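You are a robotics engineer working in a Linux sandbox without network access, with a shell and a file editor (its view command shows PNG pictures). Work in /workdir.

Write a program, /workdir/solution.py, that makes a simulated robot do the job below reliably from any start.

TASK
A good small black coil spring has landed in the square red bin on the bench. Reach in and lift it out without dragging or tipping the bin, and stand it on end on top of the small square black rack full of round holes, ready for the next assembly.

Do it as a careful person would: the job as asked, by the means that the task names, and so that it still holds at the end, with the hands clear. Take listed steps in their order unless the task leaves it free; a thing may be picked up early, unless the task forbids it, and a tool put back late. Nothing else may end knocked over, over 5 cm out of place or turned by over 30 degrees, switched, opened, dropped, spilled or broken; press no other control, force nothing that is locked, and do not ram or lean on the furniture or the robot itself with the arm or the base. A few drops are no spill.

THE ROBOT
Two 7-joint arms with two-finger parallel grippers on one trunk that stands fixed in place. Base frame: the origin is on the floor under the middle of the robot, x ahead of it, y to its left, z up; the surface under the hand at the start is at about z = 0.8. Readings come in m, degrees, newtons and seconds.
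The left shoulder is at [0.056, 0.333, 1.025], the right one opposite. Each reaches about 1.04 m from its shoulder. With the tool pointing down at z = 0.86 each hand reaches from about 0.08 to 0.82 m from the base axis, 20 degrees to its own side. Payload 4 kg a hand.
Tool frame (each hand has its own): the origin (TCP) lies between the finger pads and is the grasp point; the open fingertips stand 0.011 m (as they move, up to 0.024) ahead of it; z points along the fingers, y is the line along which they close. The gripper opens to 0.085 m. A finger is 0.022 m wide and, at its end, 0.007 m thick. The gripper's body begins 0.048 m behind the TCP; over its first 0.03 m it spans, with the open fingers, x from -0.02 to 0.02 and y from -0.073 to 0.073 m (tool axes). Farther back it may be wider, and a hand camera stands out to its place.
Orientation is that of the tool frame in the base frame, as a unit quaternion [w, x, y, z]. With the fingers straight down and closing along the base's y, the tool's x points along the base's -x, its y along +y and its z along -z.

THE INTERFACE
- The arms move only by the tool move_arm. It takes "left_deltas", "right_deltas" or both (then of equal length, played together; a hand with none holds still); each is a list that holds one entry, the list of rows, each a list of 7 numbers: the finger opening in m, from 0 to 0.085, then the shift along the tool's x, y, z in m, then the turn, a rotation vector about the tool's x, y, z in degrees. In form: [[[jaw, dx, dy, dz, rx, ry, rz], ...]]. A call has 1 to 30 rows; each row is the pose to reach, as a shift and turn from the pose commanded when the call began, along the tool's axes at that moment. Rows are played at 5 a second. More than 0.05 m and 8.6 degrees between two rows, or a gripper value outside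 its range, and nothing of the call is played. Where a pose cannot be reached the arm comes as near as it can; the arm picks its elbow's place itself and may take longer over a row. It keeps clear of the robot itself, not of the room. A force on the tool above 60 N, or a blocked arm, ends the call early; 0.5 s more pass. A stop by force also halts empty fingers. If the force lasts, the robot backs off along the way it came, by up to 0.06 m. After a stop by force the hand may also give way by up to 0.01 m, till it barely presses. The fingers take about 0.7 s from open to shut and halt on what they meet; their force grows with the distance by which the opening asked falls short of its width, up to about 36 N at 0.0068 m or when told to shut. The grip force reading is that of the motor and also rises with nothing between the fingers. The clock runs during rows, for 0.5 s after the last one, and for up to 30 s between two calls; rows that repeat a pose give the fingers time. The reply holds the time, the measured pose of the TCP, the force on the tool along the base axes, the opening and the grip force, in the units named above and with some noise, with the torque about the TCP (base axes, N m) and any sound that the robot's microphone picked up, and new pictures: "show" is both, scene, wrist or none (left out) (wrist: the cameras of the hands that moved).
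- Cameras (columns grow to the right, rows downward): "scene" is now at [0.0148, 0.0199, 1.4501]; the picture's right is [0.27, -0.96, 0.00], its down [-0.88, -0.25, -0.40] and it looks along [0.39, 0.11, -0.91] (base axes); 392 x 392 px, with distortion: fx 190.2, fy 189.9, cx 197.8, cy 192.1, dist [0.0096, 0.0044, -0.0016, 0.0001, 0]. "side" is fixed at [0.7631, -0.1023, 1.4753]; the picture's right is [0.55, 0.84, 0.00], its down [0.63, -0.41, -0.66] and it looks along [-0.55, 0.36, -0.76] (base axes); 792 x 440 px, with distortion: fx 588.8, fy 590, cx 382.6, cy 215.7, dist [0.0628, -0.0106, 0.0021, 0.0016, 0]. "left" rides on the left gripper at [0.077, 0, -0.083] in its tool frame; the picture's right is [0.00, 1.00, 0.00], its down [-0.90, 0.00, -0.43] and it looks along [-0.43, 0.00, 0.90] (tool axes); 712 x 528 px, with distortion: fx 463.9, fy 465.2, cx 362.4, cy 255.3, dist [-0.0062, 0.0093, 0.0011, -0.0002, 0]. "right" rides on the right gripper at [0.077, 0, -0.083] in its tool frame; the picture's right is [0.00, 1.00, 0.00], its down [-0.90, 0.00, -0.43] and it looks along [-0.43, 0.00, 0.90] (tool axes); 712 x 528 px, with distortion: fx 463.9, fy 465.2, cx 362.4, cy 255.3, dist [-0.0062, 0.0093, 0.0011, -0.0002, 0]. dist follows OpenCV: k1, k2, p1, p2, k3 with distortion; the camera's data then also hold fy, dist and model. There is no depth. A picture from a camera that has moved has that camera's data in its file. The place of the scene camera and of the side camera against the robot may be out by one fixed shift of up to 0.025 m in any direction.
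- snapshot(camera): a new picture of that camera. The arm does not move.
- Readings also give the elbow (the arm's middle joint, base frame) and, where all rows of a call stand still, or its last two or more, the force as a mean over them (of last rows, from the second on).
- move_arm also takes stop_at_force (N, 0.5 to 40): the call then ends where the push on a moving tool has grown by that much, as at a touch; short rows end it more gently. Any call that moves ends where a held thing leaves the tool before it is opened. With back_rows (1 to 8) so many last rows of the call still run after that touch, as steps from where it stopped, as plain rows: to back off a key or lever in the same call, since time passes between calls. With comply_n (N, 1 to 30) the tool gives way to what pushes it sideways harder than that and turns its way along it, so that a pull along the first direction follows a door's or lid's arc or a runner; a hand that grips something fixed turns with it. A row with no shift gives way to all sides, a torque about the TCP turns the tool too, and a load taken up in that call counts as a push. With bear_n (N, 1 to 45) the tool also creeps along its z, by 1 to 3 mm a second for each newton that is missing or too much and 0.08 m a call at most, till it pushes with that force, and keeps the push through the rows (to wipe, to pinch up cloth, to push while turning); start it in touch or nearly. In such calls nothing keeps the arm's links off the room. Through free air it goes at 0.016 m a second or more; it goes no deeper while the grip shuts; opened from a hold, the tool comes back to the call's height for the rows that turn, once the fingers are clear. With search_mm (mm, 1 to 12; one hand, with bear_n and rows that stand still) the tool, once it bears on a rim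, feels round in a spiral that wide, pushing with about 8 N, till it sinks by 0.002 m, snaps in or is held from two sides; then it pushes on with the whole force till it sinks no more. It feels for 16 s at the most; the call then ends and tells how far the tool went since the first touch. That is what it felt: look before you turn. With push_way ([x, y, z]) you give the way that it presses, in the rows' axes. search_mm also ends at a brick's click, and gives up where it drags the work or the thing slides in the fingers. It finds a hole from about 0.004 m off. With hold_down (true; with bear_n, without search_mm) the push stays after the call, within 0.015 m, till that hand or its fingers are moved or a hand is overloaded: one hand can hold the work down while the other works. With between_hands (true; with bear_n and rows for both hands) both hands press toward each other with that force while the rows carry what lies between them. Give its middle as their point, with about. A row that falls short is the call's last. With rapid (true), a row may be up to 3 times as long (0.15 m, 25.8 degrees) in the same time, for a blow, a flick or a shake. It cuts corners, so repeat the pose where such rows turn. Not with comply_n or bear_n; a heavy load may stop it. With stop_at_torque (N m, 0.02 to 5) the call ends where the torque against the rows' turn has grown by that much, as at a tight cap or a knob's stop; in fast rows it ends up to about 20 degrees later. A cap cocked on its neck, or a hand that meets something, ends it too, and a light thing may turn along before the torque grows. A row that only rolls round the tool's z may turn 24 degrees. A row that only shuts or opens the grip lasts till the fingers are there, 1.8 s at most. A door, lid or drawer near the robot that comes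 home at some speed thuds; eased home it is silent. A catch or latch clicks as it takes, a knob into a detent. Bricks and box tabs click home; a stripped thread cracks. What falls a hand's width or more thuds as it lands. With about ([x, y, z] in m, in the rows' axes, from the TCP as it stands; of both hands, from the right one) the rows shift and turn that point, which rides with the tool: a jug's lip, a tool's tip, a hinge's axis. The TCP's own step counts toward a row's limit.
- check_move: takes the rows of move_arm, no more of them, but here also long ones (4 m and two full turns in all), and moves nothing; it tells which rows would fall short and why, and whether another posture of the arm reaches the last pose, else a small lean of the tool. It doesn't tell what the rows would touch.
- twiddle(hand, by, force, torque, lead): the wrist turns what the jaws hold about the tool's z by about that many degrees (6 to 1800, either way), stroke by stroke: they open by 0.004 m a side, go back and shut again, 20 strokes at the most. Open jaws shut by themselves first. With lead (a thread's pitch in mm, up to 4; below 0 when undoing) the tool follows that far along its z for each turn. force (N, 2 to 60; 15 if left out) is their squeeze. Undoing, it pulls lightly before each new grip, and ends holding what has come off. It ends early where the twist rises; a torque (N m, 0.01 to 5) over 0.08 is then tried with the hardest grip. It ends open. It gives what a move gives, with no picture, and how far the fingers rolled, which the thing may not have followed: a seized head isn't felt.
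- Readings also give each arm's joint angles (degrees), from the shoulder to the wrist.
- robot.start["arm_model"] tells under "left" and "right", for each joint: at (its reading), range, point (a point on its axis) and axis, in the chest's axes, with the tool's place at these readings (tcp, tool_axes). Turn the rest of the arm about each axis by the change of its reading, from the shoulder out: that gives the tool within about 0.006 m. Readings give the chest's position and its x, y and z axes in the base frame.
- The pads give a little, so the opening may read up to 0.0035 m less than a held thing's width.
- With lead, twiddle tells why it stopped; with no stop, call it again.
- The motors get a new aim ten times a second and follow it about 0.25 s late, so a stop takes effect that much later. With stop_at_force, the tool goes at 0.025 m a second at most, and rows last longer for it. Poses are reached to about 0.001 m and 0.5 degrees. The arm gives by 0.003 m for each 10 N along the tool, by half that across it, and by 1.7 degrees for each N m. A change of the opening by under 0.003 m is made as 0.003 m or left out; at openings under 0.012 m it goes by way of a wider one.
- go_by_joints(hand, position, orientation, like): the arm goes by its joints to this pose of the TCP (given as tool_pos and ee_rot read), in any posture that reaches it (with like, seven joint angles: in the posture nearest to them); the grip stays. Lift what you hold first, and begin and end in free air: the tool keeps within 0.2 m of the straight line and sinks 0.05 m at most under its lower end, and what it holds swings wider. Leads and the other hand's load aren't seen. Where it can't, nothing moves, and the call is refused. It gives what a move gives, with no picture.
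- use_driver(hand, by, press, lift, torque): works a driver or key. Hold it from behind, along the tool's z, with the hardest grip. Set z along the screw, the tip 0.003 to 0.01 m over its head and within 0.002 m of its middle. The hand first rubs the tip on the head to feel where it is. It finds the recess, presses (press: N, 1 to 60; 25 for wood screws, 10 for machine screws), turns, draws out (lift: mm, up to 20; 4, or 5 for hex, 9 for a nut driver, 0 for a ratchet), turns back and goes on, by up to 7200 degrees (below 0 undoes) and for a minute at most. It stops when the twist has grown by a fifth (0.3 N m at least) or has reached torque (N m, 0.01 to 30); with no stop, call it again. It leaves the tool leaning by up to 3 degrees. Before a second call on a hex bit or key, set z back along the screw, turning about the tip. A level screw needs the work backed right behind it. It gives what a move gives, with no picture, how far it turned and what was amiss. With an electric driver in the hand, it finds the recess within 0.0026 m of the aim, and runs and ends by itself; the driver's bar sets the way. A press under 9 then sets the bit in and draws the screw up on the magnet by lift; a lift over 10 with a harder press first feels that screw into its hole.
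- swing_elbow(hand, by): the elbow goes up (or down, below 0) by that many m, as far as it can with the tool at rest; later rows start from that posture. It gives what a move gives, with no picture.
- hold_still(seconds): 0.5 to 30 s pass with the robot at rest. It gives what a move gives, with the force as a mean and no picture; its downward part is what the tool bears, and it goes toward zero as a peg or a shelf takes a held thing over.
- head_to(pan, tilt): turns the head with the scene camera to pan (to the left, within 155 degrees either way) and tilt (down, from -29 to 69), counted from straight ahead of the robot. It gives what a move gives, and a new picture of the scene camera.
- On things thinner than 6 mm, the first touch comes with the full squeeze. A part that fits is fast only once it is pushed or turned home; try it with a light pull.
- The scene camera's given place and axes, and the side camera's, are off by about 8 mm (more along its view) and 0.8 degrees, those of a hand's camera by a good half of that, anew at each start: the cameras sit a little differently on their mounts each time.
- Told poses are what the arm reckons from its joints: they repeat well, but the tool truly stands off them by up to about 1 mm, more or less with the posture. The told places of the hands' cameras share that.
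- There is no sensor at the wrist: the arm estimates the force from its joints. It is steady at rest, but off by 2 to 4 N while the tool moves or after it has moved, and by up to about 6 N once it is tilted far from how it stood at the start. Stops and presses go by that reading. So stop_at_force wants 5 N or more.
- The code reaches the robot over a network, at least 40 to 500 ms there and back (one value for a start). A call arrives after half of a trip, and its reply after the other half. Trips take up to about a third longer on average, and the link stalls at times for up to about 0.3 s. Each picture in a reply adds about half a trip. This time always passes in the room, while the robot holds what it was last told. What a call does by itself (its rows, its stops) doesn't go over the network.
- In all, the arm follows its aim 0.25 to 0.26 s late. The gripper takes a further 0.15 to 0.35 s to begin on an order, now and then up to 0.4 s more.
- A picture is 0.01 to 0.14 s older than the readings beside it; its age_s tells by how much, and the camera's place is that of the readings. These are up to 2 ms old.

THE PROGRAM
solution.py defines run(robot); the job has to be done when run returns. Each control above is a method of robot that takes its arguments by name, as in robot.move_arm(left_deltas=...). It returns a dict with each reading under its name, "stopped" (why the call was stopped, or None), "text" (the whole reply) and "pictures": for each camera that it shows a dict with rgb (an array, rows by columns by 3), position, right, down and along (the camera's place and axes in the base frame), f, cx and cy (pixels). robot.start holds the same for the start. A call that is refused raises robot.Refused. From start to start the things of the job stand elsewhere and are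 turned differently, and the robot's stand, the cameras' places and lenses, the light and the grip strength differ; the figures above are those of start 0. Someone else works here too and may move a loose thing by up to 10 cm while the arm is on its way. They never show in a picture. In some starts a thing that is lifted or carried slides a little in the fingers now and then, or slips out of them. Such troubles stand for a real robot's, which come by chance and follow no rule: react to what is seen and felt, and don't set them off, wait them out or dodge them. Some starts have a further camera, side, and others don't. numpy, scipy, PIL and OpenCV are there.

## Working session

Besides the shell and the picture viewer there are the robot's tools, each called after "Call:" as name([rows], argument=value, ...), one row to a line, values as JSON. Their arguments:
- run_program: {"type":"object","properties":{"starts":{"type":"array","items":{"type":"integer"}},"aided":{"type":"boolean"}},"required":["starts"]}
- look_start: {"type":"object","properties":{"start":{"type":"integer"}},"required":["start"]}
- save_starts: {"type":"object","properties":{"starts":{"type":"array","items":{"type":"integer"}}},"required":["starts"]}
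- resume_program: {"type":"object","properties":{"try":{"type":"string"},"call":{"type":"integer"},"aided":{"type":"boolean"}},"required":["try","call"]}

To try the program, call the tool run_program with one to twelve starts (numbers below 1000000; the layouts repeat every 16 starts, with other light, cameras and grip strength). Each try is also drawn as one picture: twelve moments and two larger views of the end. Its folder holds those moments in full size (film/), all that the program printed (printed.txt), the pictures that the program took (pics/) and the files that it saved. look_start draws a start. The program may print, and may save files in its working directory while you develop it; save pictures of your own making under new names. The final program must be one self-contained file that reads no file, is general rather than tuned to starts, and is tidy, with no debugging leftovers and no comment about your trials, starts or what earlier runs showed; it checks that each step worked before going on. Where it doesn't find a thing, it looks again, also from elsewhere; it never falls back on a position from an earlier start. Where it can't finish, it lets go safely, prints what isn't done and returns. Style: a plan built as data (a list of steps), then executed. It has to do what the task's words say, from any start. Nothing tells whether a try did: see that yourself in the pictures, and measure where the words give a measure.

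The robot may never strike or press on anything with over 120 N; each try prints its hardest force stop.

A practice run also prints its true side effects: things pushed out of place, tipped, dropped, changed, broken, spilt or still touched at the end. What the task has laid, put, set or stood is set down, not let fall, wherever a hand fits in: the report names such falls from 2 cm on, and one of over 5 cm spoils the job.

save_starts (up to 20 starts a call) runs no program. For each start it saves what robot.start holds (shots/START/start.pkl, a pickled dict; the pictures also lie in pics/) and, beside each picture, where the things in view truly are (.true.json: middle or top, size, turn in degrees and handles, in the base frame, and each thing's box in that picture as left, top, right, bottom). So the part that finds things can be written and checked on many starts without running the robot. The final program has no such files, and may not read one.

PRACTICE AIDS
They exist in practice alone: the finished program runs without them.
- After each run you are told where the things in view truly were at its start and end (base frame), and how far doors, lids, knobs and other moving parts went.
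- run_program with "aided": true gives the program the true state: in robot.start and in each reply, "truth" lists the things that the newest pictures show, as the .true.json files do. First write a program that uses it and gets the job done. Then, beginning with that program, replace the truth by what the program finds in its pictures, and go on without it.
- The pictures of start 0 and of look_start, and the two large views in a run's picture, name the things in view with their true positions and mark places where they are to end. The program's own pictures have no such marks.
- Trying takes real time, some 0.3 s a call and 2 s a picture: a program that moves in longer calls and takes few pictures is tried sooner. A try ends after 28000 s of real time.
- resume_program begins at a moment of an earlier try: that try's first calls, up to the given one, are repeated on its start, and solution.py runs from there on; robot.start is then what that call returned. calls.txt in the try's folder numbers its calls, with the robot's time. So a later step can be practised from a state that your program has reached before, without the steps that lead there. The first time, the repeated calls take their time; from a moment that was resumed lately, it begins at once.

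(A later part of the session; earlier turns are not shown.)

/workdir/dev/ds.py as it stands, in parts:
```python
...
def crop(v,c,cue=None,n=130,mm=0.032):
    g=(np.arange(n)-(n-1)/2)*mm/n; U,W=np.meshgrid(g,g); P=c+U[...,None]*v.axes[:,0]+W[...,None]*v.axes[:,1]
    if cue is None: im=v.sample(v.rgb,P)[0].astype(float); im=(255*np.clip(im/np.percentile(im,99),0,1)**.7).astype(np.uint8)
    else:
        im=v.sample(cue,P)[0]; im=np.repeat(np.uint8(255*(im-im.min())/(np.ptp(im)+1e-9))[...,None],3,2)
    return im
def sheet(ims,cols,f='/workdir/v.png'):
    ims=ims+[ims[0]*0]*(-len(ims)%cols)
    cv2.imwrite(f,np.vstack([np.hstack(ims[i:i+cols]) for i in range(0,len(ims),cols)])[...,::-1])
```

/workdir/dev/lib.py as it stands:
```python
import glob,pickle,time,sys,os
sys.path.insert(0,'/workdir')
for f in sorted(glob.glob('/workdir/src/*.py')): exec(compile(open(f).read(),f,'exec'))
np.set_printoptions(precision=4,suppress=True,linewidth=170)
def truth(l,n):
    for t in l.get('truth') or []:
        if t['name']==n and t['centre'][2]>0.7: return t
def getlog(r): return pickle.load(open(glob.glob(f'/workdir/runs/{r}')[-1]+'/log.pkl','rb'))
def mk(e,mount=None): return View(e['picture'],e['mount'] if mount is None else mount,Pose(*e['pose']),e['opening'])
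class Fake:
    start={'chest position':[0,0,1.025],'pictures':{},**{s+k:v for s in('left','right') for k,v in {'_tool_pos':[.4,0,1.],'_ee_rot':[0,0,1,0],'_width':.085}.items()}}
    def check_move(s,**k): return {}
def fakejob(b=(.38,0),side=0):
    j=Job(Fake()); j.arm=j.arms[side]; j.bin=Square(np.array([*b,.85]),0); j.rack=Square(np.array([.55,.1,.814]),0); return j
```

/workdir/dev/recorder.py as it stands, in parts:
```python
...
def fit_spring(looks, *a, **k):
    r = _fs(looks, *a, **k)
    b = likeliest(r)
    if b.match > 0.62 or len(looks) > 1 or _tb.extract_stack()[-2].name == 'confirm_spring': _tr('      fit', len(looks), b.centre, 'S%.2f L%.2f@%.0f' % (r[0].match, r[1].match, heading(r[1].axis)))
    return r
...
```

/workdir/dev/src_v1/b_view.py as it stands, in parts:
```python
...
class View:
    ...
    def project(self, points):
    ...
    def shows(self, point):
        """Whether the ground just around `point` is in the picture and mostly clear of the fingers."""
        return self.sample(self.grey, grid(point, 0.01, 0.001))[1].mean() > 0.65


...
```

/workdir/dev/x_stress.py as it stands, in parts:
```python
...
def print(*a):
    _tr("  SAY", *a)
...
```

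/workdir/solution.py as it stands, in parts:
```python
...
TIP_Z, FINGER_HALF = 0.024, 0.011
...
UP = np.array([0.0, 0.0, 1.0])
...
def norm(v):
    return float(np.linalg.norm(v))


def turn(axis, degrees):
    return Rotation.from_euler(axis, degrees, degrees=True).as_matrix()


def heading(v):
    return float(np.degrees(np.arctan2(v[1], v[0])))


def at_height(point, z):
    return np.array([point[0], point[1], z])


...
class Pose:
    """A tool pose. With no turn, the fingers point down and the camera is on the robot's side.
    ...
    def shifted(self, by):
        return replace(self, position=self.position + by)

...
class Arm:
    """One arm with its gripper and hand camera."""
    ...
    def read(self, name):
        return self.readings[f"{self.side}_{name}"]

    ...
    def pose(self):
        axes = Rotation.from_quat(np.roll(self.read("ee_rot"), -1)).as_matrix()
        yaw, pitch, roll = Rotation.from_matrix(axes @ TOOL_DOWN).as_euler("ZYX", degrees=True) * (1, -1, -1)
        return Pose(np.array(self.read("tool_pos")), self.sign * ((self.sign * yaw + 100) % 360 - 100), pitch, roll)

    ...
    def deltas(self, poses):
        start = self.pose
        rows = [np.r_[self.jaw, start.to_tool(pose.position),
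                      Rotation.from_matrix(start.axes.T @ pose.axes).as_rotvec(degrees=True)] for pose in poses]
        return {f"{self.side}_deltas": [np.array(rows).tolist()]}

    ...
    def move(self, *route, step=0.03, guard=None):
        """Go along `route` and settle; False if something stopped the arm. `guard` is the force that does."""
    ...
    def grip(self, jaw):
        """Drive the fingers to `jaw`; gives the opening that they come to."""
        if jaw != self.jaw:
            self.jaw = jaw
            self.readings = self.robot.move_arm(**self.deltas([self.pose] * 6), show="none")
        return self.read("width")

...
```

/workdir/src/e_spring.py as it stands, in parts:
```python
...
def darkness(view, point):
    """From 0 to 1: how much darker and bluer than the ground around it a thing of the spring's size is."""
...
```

Call:
resume_program(try="runs/014_start1", call=146, aided=true)

```text
start 1: the program ran to its end; ended at 466 s after 90 calls; force stops 1, the hardest at 62 N; side effects: spring tipped; reject bin tipped; reject bin was pushed out of place; reject bin was to be left alone; picture: runs/015_start1/film.png
truly, at the start (base frame, m): coil spring middle [0.307, 0.0, 0.808], turned -90.0 degrees; black pin rack middle [0.529, 0.046, 0.807], turned -170.0 degrees; reject bin middle [0.307, 0.0, 0.825], turned -90.0 degrees; workpiece pallet middle [0.532, -0.26, 0.823], turned -90.0 degrees; cylinder housing middle [0.462, 0.275, 0.814], turned -90.0 degrees; roller bearing middle [0.592, 0.275, 0.813], turned -90.0 degrees; housing tray middle [0.462, 0.315, 0.814], turned -90.0 degrees; cylinder housing middle [0.698, -0.194, 0.825], turned -90.0 degrees; bearing tray middle [0.592, 0.315, 0.814],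 turned -90.0 degrees; cylinder housing middle [0.462, 0.355, 0.814], turned -90.0 degrees; index card middle [0.442, 0.06, 0.801], turned -90.0 degrees; roller bearing middle [0.592, 0.355, 0.813], turned -90.0 degrees; clear spring tube middle [0.777, -0.041, 0.94], turned -90.0 degrees; magazine pusher middle [0.747, -0.197, 0.825], slid to -0.0 (shut 0.0, open 0.052); housing cap middle [0.447, 0.425, 0.825], turned -90.0 degrees; assembled cylinder middle [0.447, 0.425, 0.811], turned -90.0 degrees
truly, at the end (base frame, m): coil spring middle [0.308, 0.113, 0.81], turned -78.0 degrees; black pin rack middle [0.529, 0.046, 0.807], turned -170.0 degrees; reject bin middle [0.302, 0.097, 0.852], turned 103.0 degrees; index card middle [0.442, 0.06, 0.801], turned -90.0 degrees; cylinder housing middle [0.462, 0.275, 0.814], turned -90.0 degrees; housing tray middle [0.462, 0.315, 0.814], turned -90.0 degrees; cylinder housing middle [0.462, 0.355, 0.814], turned -90.0 degrees; workpiece pallet middle [0.532, -0.26, 0.823], turned -90.0 degrees; roller bearing middle [0.592, 0.275, 0.813], turned -90.0 degrees; bearing tray middle [0.592, 0.315, 0.814], turned -90.0 degrees; housing cap middle [0.447, 0.425, 0.825], turned -90.0 degrees; assembled cylinder middle [0.447, 0.425, 0.811], turned -90.0 degrees; roller bearing middle [0.592, 0.355, 0.813], turned -90.0 degrees
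truly, parts that move: magazine pusher slides from 0 (shut) to 52 (open) mm: -0 at the start, -0 to -0 on the way, -0 at the end; left cupboard door turns from 0 (shut) to 110 (open) degrees: 0 at the start, 0 to 0 on the way, 0 at the end; right cupboard door turns from 0 (shut) to 110 (open) degrees: 0 at the start, 0 to 0 on the way, 0 at the end
0.0006 0.002 0.006 rel [4, -41] way [-0.2  1. ] z 0.8417 F 1.8 1.1 | press [0, 0] [0, 0] | stroke [0, 0] [0, 0] | free [0, 0] [0, 0] [0, 0] 99.0 99.0
0.0 0.002 0.006 rel [4, -41] way [-0.2  1. ] z 0.842 F 0.2 0.7 | press [0, 0] [0, 0] | stroke [0, 0] [0, 0] | free [0, 0] [0, 0] [0, 0] 99.0 99.0
-0.0005 0.008 0.004 rel [4, -41] way [-0.2  1. ] z 0.8415 F 1.3 3.6 | press [0, 0] [0, 0] | stroke [0, 2] [0, 1] | free [0, 1] [0, 1] [0, 1] 99.0 99.0
-0.0005 0.002 0 rel [4, -41] way [-0.2  1. ] z 0.8414 F 0.1 0.2 | press [0, -1] [0, -2] | stroke [0, -1] [0, -2] | free [0, -1] [0, -2] [0, -1] 99.0 98.0
0.0003 0.002 -0.003 rel [4, -40] way [-0.1  1. ] z 0.8415 F 2.6 0.9 | press [0, -4] [1, -4] | stroke [0, -4] [1, -4] | free [0, -4] [1, -4] [0, -4] 98.0 98.0
-0.0015 0.002 -0.003 rel [3, -40] way [-0.1  1. ] z 0.8408 F 3.9 6.7 | press [0, -4] [0, -5] | stroke [-1, 4] [-2, 3] | free [-1, 5] [-2, 4] [-1, 5] 98.0 98.0
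0.0 0.008 -0.003 rel [4, -39] way [-0.1  1. ] z 0.8293 F 0.7 -0.4 | press [0, 92] [-1, 35] | stroke [0, 92] [-1, 35] | free [0, 92] [-1, 35] [0, 92] 98.0 -72.0
0.001 0.002 -0.003 rel [5, 18] way [ 0.3 -1. ] z 0.8844 F 0.5 1.1 | press [0, 56] [1, 58] | stroke [-2, 61] [-3, 63] | free [-2, 61] [-3, 63] [-2, 61] -72.0 -78.0
```

```bash
cd /workdir; sed -n "/^EPISODE 0 /,/^RESULT 0 /p" runs/014_start1/trace.txt | grep -E "left t" | head -9 | cut -c1-130; awk '$2>150 && $2<172' runs/014_start1/calls.txt | tr '\n' ';'; cat > dev/x_roll.py <<'E'


def run(robot):
    arm = Arm(robot, "left")
    def T():
        o = robot.move_arm(**arm.deltas([arm.pose] * 3), show="wrist"); arm.readings = o
        d = {t["name"]: t for t in o["truth"]}
        s, b = d.get("coil spring"), d.get("reject bin")
        return (np.array(s["centre"]) if s else None), (s["yaw"] if s else None), (np.array(b["centre"]) if b else None), s and s["tilt"]
    arm.grip(0.0)
    arm.move(Pose(np.array([0.30, -0.01, 0.92]), 0))
    for dz, step, ahead in [(-.0003, .002, 0), (-.0006, .002, 0), (-.001, .002, 0), (-.002, .002, 0), (-.001, .012, 0), (-.002, .012, 0), (-.001, .0005, 0), (-.001, .002, .006), (-.001, .002, -.005)]:
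        c, yaw, b, tl = T()
        if np.abs(c - b)[:2].max() > 0.024 or abs(tl - 90) > 5: print("out", c - b, tl); break
        way = turn("z", yaw)[:, 0]; way = way if way @ (b - c) > 0 else -way
        top = Pose(at_height(c + way * ahead, 0.803 + 0.0144 + TIP_Z), (yaw + 60) % 180 - 60)
        arm.move(top.shifted(UP * 0.06)); arm.move(top.shifted(UP * 0.008), step=0.01, guard=8)
        arm.move(top.shifted(UP * dz), step=0.002)
        c1, _, b1, _ = T(); f = arm.read("wrist_force"); z = arm.pose.position[2]
        arm.move(arm.pose.shifted(way * 0.012), step=step)
        c2, _, b2, tl = T(); f2 = arm.read("wrist_force")
        arm.move(arm.pose.shifted(UP * 0.004), step=0.001); arm.move(arm.pose.shifted(UP * 0.06))
        c3, y3, b3, _ = T(); time_ = robot.hold_still(seconds=3); c4 = T()[0]
        mm = lambda v: int(round(v @ way * 1000))
        print(dz, step, ahead, "z", z, "F", f[2], f2, "| press", mm(c1 - c), mm(b1 - b), "| stroke", mm(c2 - c), mm(b2 - b), "| free", mm(c3 - c), mm(b3 - b), mm(c4 - c), yaw, y3)
E
cat src/*.py dev/x_roll.py > solution.py
```

```text
    _run_code/find_spring/grip left t 152.7 [0.3245, -0.0296, 0.892] [ 0. 20.  0.] w 0.0852 F [-0.4, 1.3, -0.3]  
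    look_at/travel/move left t 155.2 [0.3293, -0.0004, 0.9193] [ -0. -20.   0.] w 0.0852 F [0.4, 0.9, 0.5]  
    examine/travel/move left t 158.0 [0.2899, -0.0128, 0.8961] [-0. -0.  0.] w 0.0852 F [-0.5, 0.5, 0.7]  
    examine/travel/move left t 162.8 [0.293, -0.0158, 0.8964] [90. -0.  0.] w 0.0852 F [0.0, 1.0, 0.0]  
    _run_code/reach_for_spring/grip left t 166.6 [0.293, -0.0157, 0.8963] [90. -0.  0.] w 0.0296 F [0.0, 1.0, 0.0]  
    reach_for_spring/travel/move left t 168.5 [0.3016, -0.0129, 0.8905] [71.  0. -6.] w 0.0296 F [-0.6, -0.1, 1.9]  
    _run_code/reach_for_spring/move left t 172.7 [0.2956, -0.0117, 0.8305] [71.  0. -6.] w 0.0296 F [-0.6, -0.3, 1.3]  
    _run_code/grip_spring/grip left t 175.6 [0.2956, -0.0117, 0.8307] [71.  0. -6.] w 0.0133 F [-0.5, -0.3, 1.3]  
    _run_code/lift_spring/move left t 178.3 [0.302, -0.0122, 0.8903] [71.  0. -6.] w 0.0133 F [-0.8, -0.3, 0.5]  
77 152.7 s move_arm;78 155.2 s move_arm;79 155.4 s snapshot;80 156.1 s check_move;81 158.0 s move_arm;82 158.2 s snapshot;83 158.5 s check_move;84 162.8 s move_arm;85 163.0 s snapshot;86 163.7 s check_move;87 166.6 s move_arm;88 168.5 s move_arm;89 168.7 s snapshot;
```

Call:
resume_program(try="runs/014_start1", call=85, aided=true)

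```text
start 1: the program ran to its end; ended at 382 s after 110 calls; force stops 0; side effects: spring tipped; picture: runs/016_start1/film.png
truly, at the start (base frame, m): coil spring middle [0.307, 0.0, 0.808], turned -90.0 degrees; black pin rack middle [0.529, 0.046, 0.807], turned -170.0 degrees; reject bin middle [0.307, 0.0, 0.825], turned -90.0 degrees; workpiece pallet middle [0.532, -0.26, 0.823], turned -90.0 degrees; cylinder housing middle [0.462, 0.275, 0.814], turned -90.0 degrees; roller bearing middle [0.592, 0.275, 0.813], turned -90.0 degrees; housing tray middle [0.462, 0.315, 0.814], turned -90.0 degrees; cylinder housing middle [0.698, -0.194, 0.825], turned -90.0 degrees; bearing tray middle [0.592, 0.315, 0.814], turned -90.0 degrees; cylinder housing middle [0.462, 0.355, 0.814], turned -90.0 degrees; index card middle [0.442, 0.06, 0.801], turned -90.0 degrees; roller bearing middle [0.592, 0.355, 0.813], turned -90.0 degrees; clear spring tube middle [0.777, -0.041, 0.94], turned -90.0 degrees; magazine pusher middle [0.747, -0.197, 0.825], slid to -0.0 (shut 0.0, open 0.052); housing cap middle [0.447, 0.425, 0.825], turned -90.0 degrees; assembled cylinder middle [0.447, 0.425, 0.811], turned -90.0 degrees
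truly, at the end (base frame, m): coil spring middle [0.323, -0.023, 0.81], turned -20.0 degrees; black pin rack middle [0.529, 0.046, 0.807], turned -170.0 degrees; reject bin middle [0.336, -0.01, 0.825], turned -89.0 degrees; index card middle [0.442, 0.06, 0.801], turned -90.0 degrees; workpiece pallet middle [0.532, -0.26, 0.823], turned -90.0 degrees; cylinder housing middle [0.462, 0.275, 0.814], turned -90.0 degrees; housing tray middle [0.462, 0.315, 0.814], turned -90.0 degrees; roller bearing middle [0.592, 0.275, 0.813], turned -90.0 degrees; cylinder housing middle [0.462, 0.355, 0.814], turned -90.0 degrees; cylinder housing middle [0.698, -0.194, 0.825], turned -90.0 degrees; bearing tray middle [0.592, 0.315, 0.814], turned -90.0 degrees
truly, parts that move: magazine pusher slides from 0 (shut) to 52 (open) mm: -0 at the start, -0 to -0 on the way, -0 at the end; left cupboard door turns from 0 (shut) to 110 (open) degrees: 0 at the start, 0 to 0 on the way, 0 at the end; right cupboard door turns from 0 (shut) to 110 (open) degrees: 0 at the start, 0 to 0 on the way, 0 at the end
-0.0003 0.002 0 z 0.8411 F -0.2 [-0.8, 1.3, 1.9] | press 0 0 | stroke 0 0 | free 0 0 0 -20.0 -20.0
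-0.0006 0.002 0 z 0.8412 F 2.3 [-0.2, 1.1, 0.0] | press 0 0 | stroke 0 0 | free 0 0 0 -20.0 -20.0
-0.001 0.002 0 z 0.8406 F 2.3 [-0.1, 0.3, 3.5] | press 0 0 | stroke 3 0 | free 0 0 0 -20.0 -20.0
-0.002 0.002 0 z 0.8405 F 4.3 [-1.4, 1.0, 4.8] | press 0 0 | stroke 8 7 | free 8 8 8 -20.0 -20.0
-0.001 0.012 0 z 0.8406 F 3.4 [-1.1, 0.2, 4.5] | press 0 0 | stroke 9 9 | free 9 9 9 -20.0 -20.0
-0.002 0.012 0 z 0.8405 F 2.8 [-2.3, 1.6, 4.1] | press 0 0 | stroke 11 10 | free 10 10 10 -20.0 -20.0
-0.001 0.0005 0 z 0.841 F 0.2 [0.0, 0.7, 0.9] | press 0 0 | stroke 1 0 | free 1 0 1 -20.0 -20.0
-0.001 0.002 0.006 z 0.8407 F 1.6 [-0.1, 1.0, 0.8] | press 0 0 | stroke 0 0 | free 0 0 0 -20.0 -20.0
-0.001 0.002 -0.005 z 0.8408 F 1.8 [-1.2, 0.7, 2.8] | press 1 0 | stroke 4 4 | free 4 4 4 -20.0 -20.0
```

```bash
cd /workdir; cat > dev/x_roll.py <<'E'


def run(robot):
    arm = Arm(robot, "left")
    def T():
        o = robot.move_arm(**arm.deltas([arm.pose] * 3), show="wrist"); arm.readings = o
        d = {t["name"]: t for t in o["truth"]}
        s, b = d.get("coil spring"), d.get("reject bin")
        return np.array(s["centre"]), s["yaw"], np.array(b["centre"]), s["tilt"]
    arm.grip(0.0)
    arm.move(Pose(np.array([0.30, -0.01, 0.92]), 0))
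    trials = [(0.003, 0, 45), (0.003, 90, 45), (0.0015, 0, 45), (0.0045, 0, 45), (0.0015, 90, 45), (0.0045, 90, 45), (0.006, 0, 45), (0.0, 0, 45), (0.003, 0, 38), (0.003, 0, 55)]
    for n in range(26):
        c, yaw, b, tl = T(); lying = abs(tl - 90) < 20
        if np.abs(c - b)[:2].max() > 0.03 or not trials: print("out", c - b, tl); break
        if lying:
            e, across, total = trials.pop(0); way = turn("z", yaw)[:, 1]; way = way if way @ (b - c) > 0 else -way; h, front = 0.0135, 0.005
        else:
            e, across, total = 0.003, 0, 68; way = (b - c) * (1, 1, 0) + (1e-4, 0, 0); way /= norm(way); h, front = 0.01, 0.007
        top = Pose(at_height(c + way * (front - e + (0.007 if across else 0.011)), 0.803 + h + TIP_Z), (heading(way) + across + 50) % 180 - 50)
        arm.move(top.shifted(UP * 0.06)); arm.move(top.shifted(UP * 0.008), step=0.01, guard=8)
        st = not arm.move(top.shifted(UP * -0.004), step=0.0008, guard=5)
        c1, _, b1, t1 = T(); z = arm.pose.position[2] - top.position[2]
        r, a0 = np.hypot(e, h), -np.arctan2(e, h); p = arm.pose
        arm.move(*[p.shifted(way * (r * np.sin(a) + e) + UP * (r * np.cos(a) - h - 0.0007)) for a in a0 + np.radians(np.linspace(0, total, 7))], step=0.004)
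        c2, _, b2, t2 = T(); f2 = arm.read("wrist_force")
        arm.move(arm.pose.shifted(UP * 0.006 + way * 0.004), step=0.002); arm.move(arm.pose.shifted(UP * 0.06))
        c3, y3, b3, t3 = T()
        mm = lambda v: int(round(v @ way * 1000))
        print("L" if lying else "   S", e, across, total, st, "z %.1f" % (z * 1e3), "| press", mm(c1 - c), t1, "| stroke", mm(c2 - c), t2, f2[2], "| free", mm(c3 - c), t3, "bin", mm(b3 - b))
E
cat src/*.py dev/x_roll.py > solution.py
```

```text
(no output)
```

Call:
resume_program(try="runs/014_start1", call=85, aided=true)

```text
start 1: the program crashed; ended at 416 s after 119 calls; force stops 0; side effects: spring tipped; picture: runs/017_start1/film.png
truly, at the start (base frame, m): coil spring middle [0.307, 0.0, 0.808], turned -90.0 degrees; black pin rack middle [0.529, 0.046, 0.807], turned -170.0 degrees; reject bin middle [0.307, 0.0, 0.825], turned -90.0 degrees; workpiece pallet middle [0.532, -0.26, 0.823], turned -90.0 degrees; cylinder housing middle [0.462, 0.275, 0.814], turned -90.0 degrees; roller bearing middle [0.592, 0.275, 0.813], turned -90.0 degrees; housing tray middle [0.462, 0.315, 0.814], turned -90.0 degrees; cylinder housing middle [0.698, -0.194, 0.825], turned -90.0 degrees; bearing tray middle [0.592, 0.315, 0.814], turned -90.0 degrees; cylinder housing middle [0.462, 0.355, 0.814], turned -90.0 degrees; index card middle [0.442, 0.06, 0.801], turned -90.0 degrees; roller bearing middle [0.592, 0.355, 0.813], turned -90.0 degrees; clear spring tube middle [0.777, -0.041, 0.94], turned -90.0 degrees; magazine pusher middle [0.747, -0.197, 0.825], slid to -0.0 (shut 0.0, open 0.052); housing cap middle [0.447, 0.425, 0.825], turned -90.0 degrees; assembled cylinder middle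 [0.447, 0.425, 0.811], turned -90.0 degrees
truly, at the end (base frame, m): 
truly, parts that move: magazine pusher slides from 0 (shut) to 52 (open) mm: -0 at the start, -0 to -0 on the way, -0 at the end; left cupboard door turns from 0 (shut) to 110 (open) degrees: 0 at the start, 0 to 0 on the way, 0 at the end; right cupboard door turns from 0 (shut) to 110 (open) degrees: 0 at the start, 0 to 0 on the way, 0 at the end
L 0.003 0 45 True z 0.4 | press 0 90 | stroke -2 90 0.0 | free -2 90 bin 0
L 0.003 90 45 True z -0.7 | press -2 90 | stroke -2 90 0.0 | free -2 90 bin -1
L 0.0015 0 45 True z 0.3 | press 0 90 | stroke 1 90 -0.4 | free 1 90 bin 0
L 0.0045 0 45 True z 0.4 | press 0 90 | stroke 5 0 0.4 | free 5 0 bin 0
   S 0.003 0 68 True z 0.2 | press 0 0 | stroke -1 0 2.6 | free -1 0 bin -1
   S 0.003 0 68 True z 0.6 | press 0 0 | stroke 9 90 -0.3 | free 9 90 bin -1
L 0.0015 90 45 False z -3.9 | press -1 90 | stroke -1 90 1.5 | free -1 90 bin 0
L 0.0045 90 45 True z 0.2 | press 0 90 | stroke -2 90 -0.2 | free -2 90 bin 1
L 0.006 0 45 True z 0.2 | press 0 90 | stroke 0 90 0.4 | free 0 90 bin 0
L 0.0 0 45 True z 0.3 | press 0 90 | stroke 1 90 0.8 | free 1 90 bin 0
L 0.003 0 38 True z 0.2 | press 0 90 | stroke 6 158 0.4 | free 7 180 bin 0
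Traceback (most recent call last):
  File "solution.py", line 1325, in run
    c2, _, b2, t2 = T(); f2 = arm.read("wrist_force")
                    ~^^
  File "solution.py", line 1308, in T
    return np.array(s["centre"]), s["yaw"], np.array(b["centre"]), s["tilt"]
                    ~^^^^^^^^^^
TypeError: 'NoneType' object is not subscriptable
```

```bash
cd /workdir; python - <<'E'
s=open('dev/x_roll.py').read()
s=s.replace('''        s, b = d.get("coil spring"), d.get("reject bin")
''','''        K.update(d); s, b = K["coil spring"], K["reject bin"]
''').replace('def run(robot):','K = {}\ndef run(robot):')
s=s.replace("trials = [(0.003, 0, 45), (0.003, 90, 45), (0.0015, 0, 45), (0.0045, 0, 45), (0.0015, 90, 45), (0.0045, 90, 45), (0.006, 0, 45), (0.0, 0, 45), (0.003, 0, 38), (0.003, 0, 55)]","trials = [(0.003, 0, 42), (0.0045, 0, 42), (0.003, 90, 42), (0.0045, 90, 42), (0.0015, 0, 42), (0.006, 0, 42), (0.006, 90, 42), (0.0035, 0, 42), (0.0035, 0, 42), (0.0035, 90, 42)]")
s=s.replace("h - 0.0007","h - 0.0018").replace("e, across, total = 0.003, 0, 68","e, across, total = 0.004, 0, 70")
open('dev/x_roll.py','w').write(s)
E
cat src/*.py dev/x_roll.py > solution.py
```

```text
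(no output)
```

Call:
resume_program(try="runs/014_start1", call=85, aided=true)

```text
start 1: the program ran to its end; ended at 505 s after 163 calls; force stops 0; side effects: spring tipped; picture: runs/018_start1/film.png
truly, at the start (base frame, m): coil spring middle [0.307, 0.0, 0.808], turned -90.0 degrees; black pin rack middle [0.529, 0.046, 0.807], turned -170.0 degrees; reject bin middle [0.307, 0.0, 0.825], turned -90.0 degrees; workpiece pallet middle [0.532, -0.26, 0.823], turned -90.0 degrees; cylinder housing middle [0.462, 0.275, 0.814], turned -90.0 degrees; roller bearing middle [0.592, 0.275, 0.813], turned -90.0 degrees; housing tray middle [0.462, 0.315, 0.814], turned -90.0 degrees; cylinder housing middle [0.698, -0.194, 0.825], turned -90.0 degrees; bearing tray middle [0.592, 0.315, 0.814], turned -90.0 degrees; cylinder housing middle [0.462, 0.355, 0.814], turned -90.0 degrees; index card middle [0.442, 0.06, 0.801], turned -90.0 degrees; roller bearing middle [0.592, 0.355, 0.813], turned -90.0 degrees; clear spring tube middle [0.777, -0.041, 0.94], turned -90.0 degrees; magazine pusher middle [0.747, -0.197, 0.825], slid to -0.0 (shut 0.0, open 0.052); housing cap middle [0.447, 0.425, 0.825], turned -90.0 degrees; assembled cylinder middle [0.447, 0.425, 0.811], turned -90.0 degrees
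truly, at the end (base frame, m): coil spring middle [0.305, -0.008, 0.81], turned -27.0 degrees; black pin rack middle [0.529, 0.046, 0.807], turned -170.0 degrees; reject bin middle [0.306, -0.001, 0.825], turned -90.0 degrees; index card middle [0.442, 0.06, 0.801], turned -90.0 degrees; cylinder housing middle [0.462, 0.275, 0.814], turned -90.0 degrees; housing tray middle [0.462, 0.315, 0.814], turned -90.0 degrees; workpiece pallet middle [0.532, -0.26, 0.823], turned -90.0 degrees; cylinder housing middle [0.462, 0.355, 0.814], turned -90.0 degrees; roller bearing middle [0.592, 0.275, 0.813], turned -90.0 degrees; bearing tray middle [0.592, 0.315, 0.814], turned -90.0 degrees; housing cap middle [0.447, 0.425, 0.825], turned -90.0 degrees; assembled cylinder middle [0.447, 0.425, 0.811], turned -90.0 degrees; cylinder housing middle [0.698, -0.194, 0.825], turned -90.0 degrees; roller bearing middle [0.592, 0.355, 0.813], turned -90.0 degrees
truly, parts that move: magazine pusher slides from 0 (shut) to 52 (open) mm: -0 at the start, -0 to -0 on the way, -0 at the end; left cupboard door turns from 0 (shut) to 110 (open) degrees: 0 at the start, 0 to 0 on the way, 0 at the end; right cupboard door turns from 0 (shut) to 110 (open) degrees: 0 at the start, 0 to 0 on the way, 0 at the end
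L 0.003 0 42 True z 0.3 | press 0 90 | stroke 4 0 0.3 | free 4 0 bin -1
   S 0.004 0 70 True z 0.5 | press 0 0 | stroke 7 90 0.6 | free 7 90 bin -1
L 0.0045 0 42 True z 0.4 | press 1 90 | stroke 6 123 5.8 | free -1 90 bin 1
L 0.003 90 42 True z -0.2 | press -3 90 | stroke -3 90 1.3 | free -3 90 bin 0
L 0.0045 90 42 True z 0.4 | press 0 90 | stroke 6 180 1.8 | free 6 180 bin 0
   S 0.004 0 70 True z 0.4 | press 1 180 | stroke 7 90 1.3 | free 7 90 bin -1
L 0.0015 0 42 True z 0.4 | press 0 90 | stroke 0 90 -0.1 | free 0 90 bin -2
L 0.006 0 42 True z -3.3 | press 0 90 | stroke 0 90 3.9 | free 12 180 bin 1
   S 0.004 0 70 True z 0.4 | press 0 180 | stroke 9 90 1.5 | free 9 90 bin 0
L 0.006 90 42 True z -0.2 | press 0 90 | stroke 4 0 0.2 | free 4 0 bin 0
   S 0.004 0 70 True z 0.3 | press 0 0 | stroke 0 0 0.9 | free 9 90 bin 0
L 0.0035 0 42 True z -0.1 | press 0 90 | stroke 3 0 -0.4 | free 3 0 bin -1
   S 0.004 0 70 True z 0.4 | press 0 0 | stroke 8 90 -0.1 | free 8 90 bin 0
L 0.0035 0 42 True z 0.0 | press 0 90 | stroke 0 90 0.4 | free 4 0 bin -1
   S 0.004 0 70 True z 0.5 | press 0 0 | stroke 0 0 -0.3 | free 8 90 bin 0
L 0.0035 90 42 True z -0.1 | press 0 90 | stroke -1 90 1.0 | free -1 90 bin 0
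out [-0.001 -0.007 -0.015] 90
```

```bash
cd /workdir/dev; cp -r ../src src_v2; python - <<'E'
from ds import *
L=getlog('014_start36'); log=L['log']; P=np.array([.6,.14,.805]); ims=[]
for i,e in enumerate(log):
    t=truth(e,'coil spring')
    if t and norm(np.array(t['centre'])-P)<.003 and 'on_bench' in e['tag']:
        v=mk(e)
        if not v.shows(P): continue
        cue=darkness(v,P); f=fit_spring([(v,cue)],P,.8); print(i,e['tag'],[round(x.match,2) for x in f])
        im=cv2.resize(v.rgb,(534,396)); cv2.circle(im,tuple((v.project(P)*.75).astype(int)),18,(255,255,0),1)
        ims.append(np.hstack([im,np.vstack([crop(v,P,n=198,mm=.05),crop(v,P,cue,n=198,mm=.05)])]))
        if len(ims)==2: break
sheet(ims,2)
E
```

```text
91 find_spring/sightings/on_bench/look_at [np.float64(0.88), np.float64(0.58)]
97 find_spring/sightings/on_bench/look_at [np.float64(0.71), np.float64(0.66)]
```

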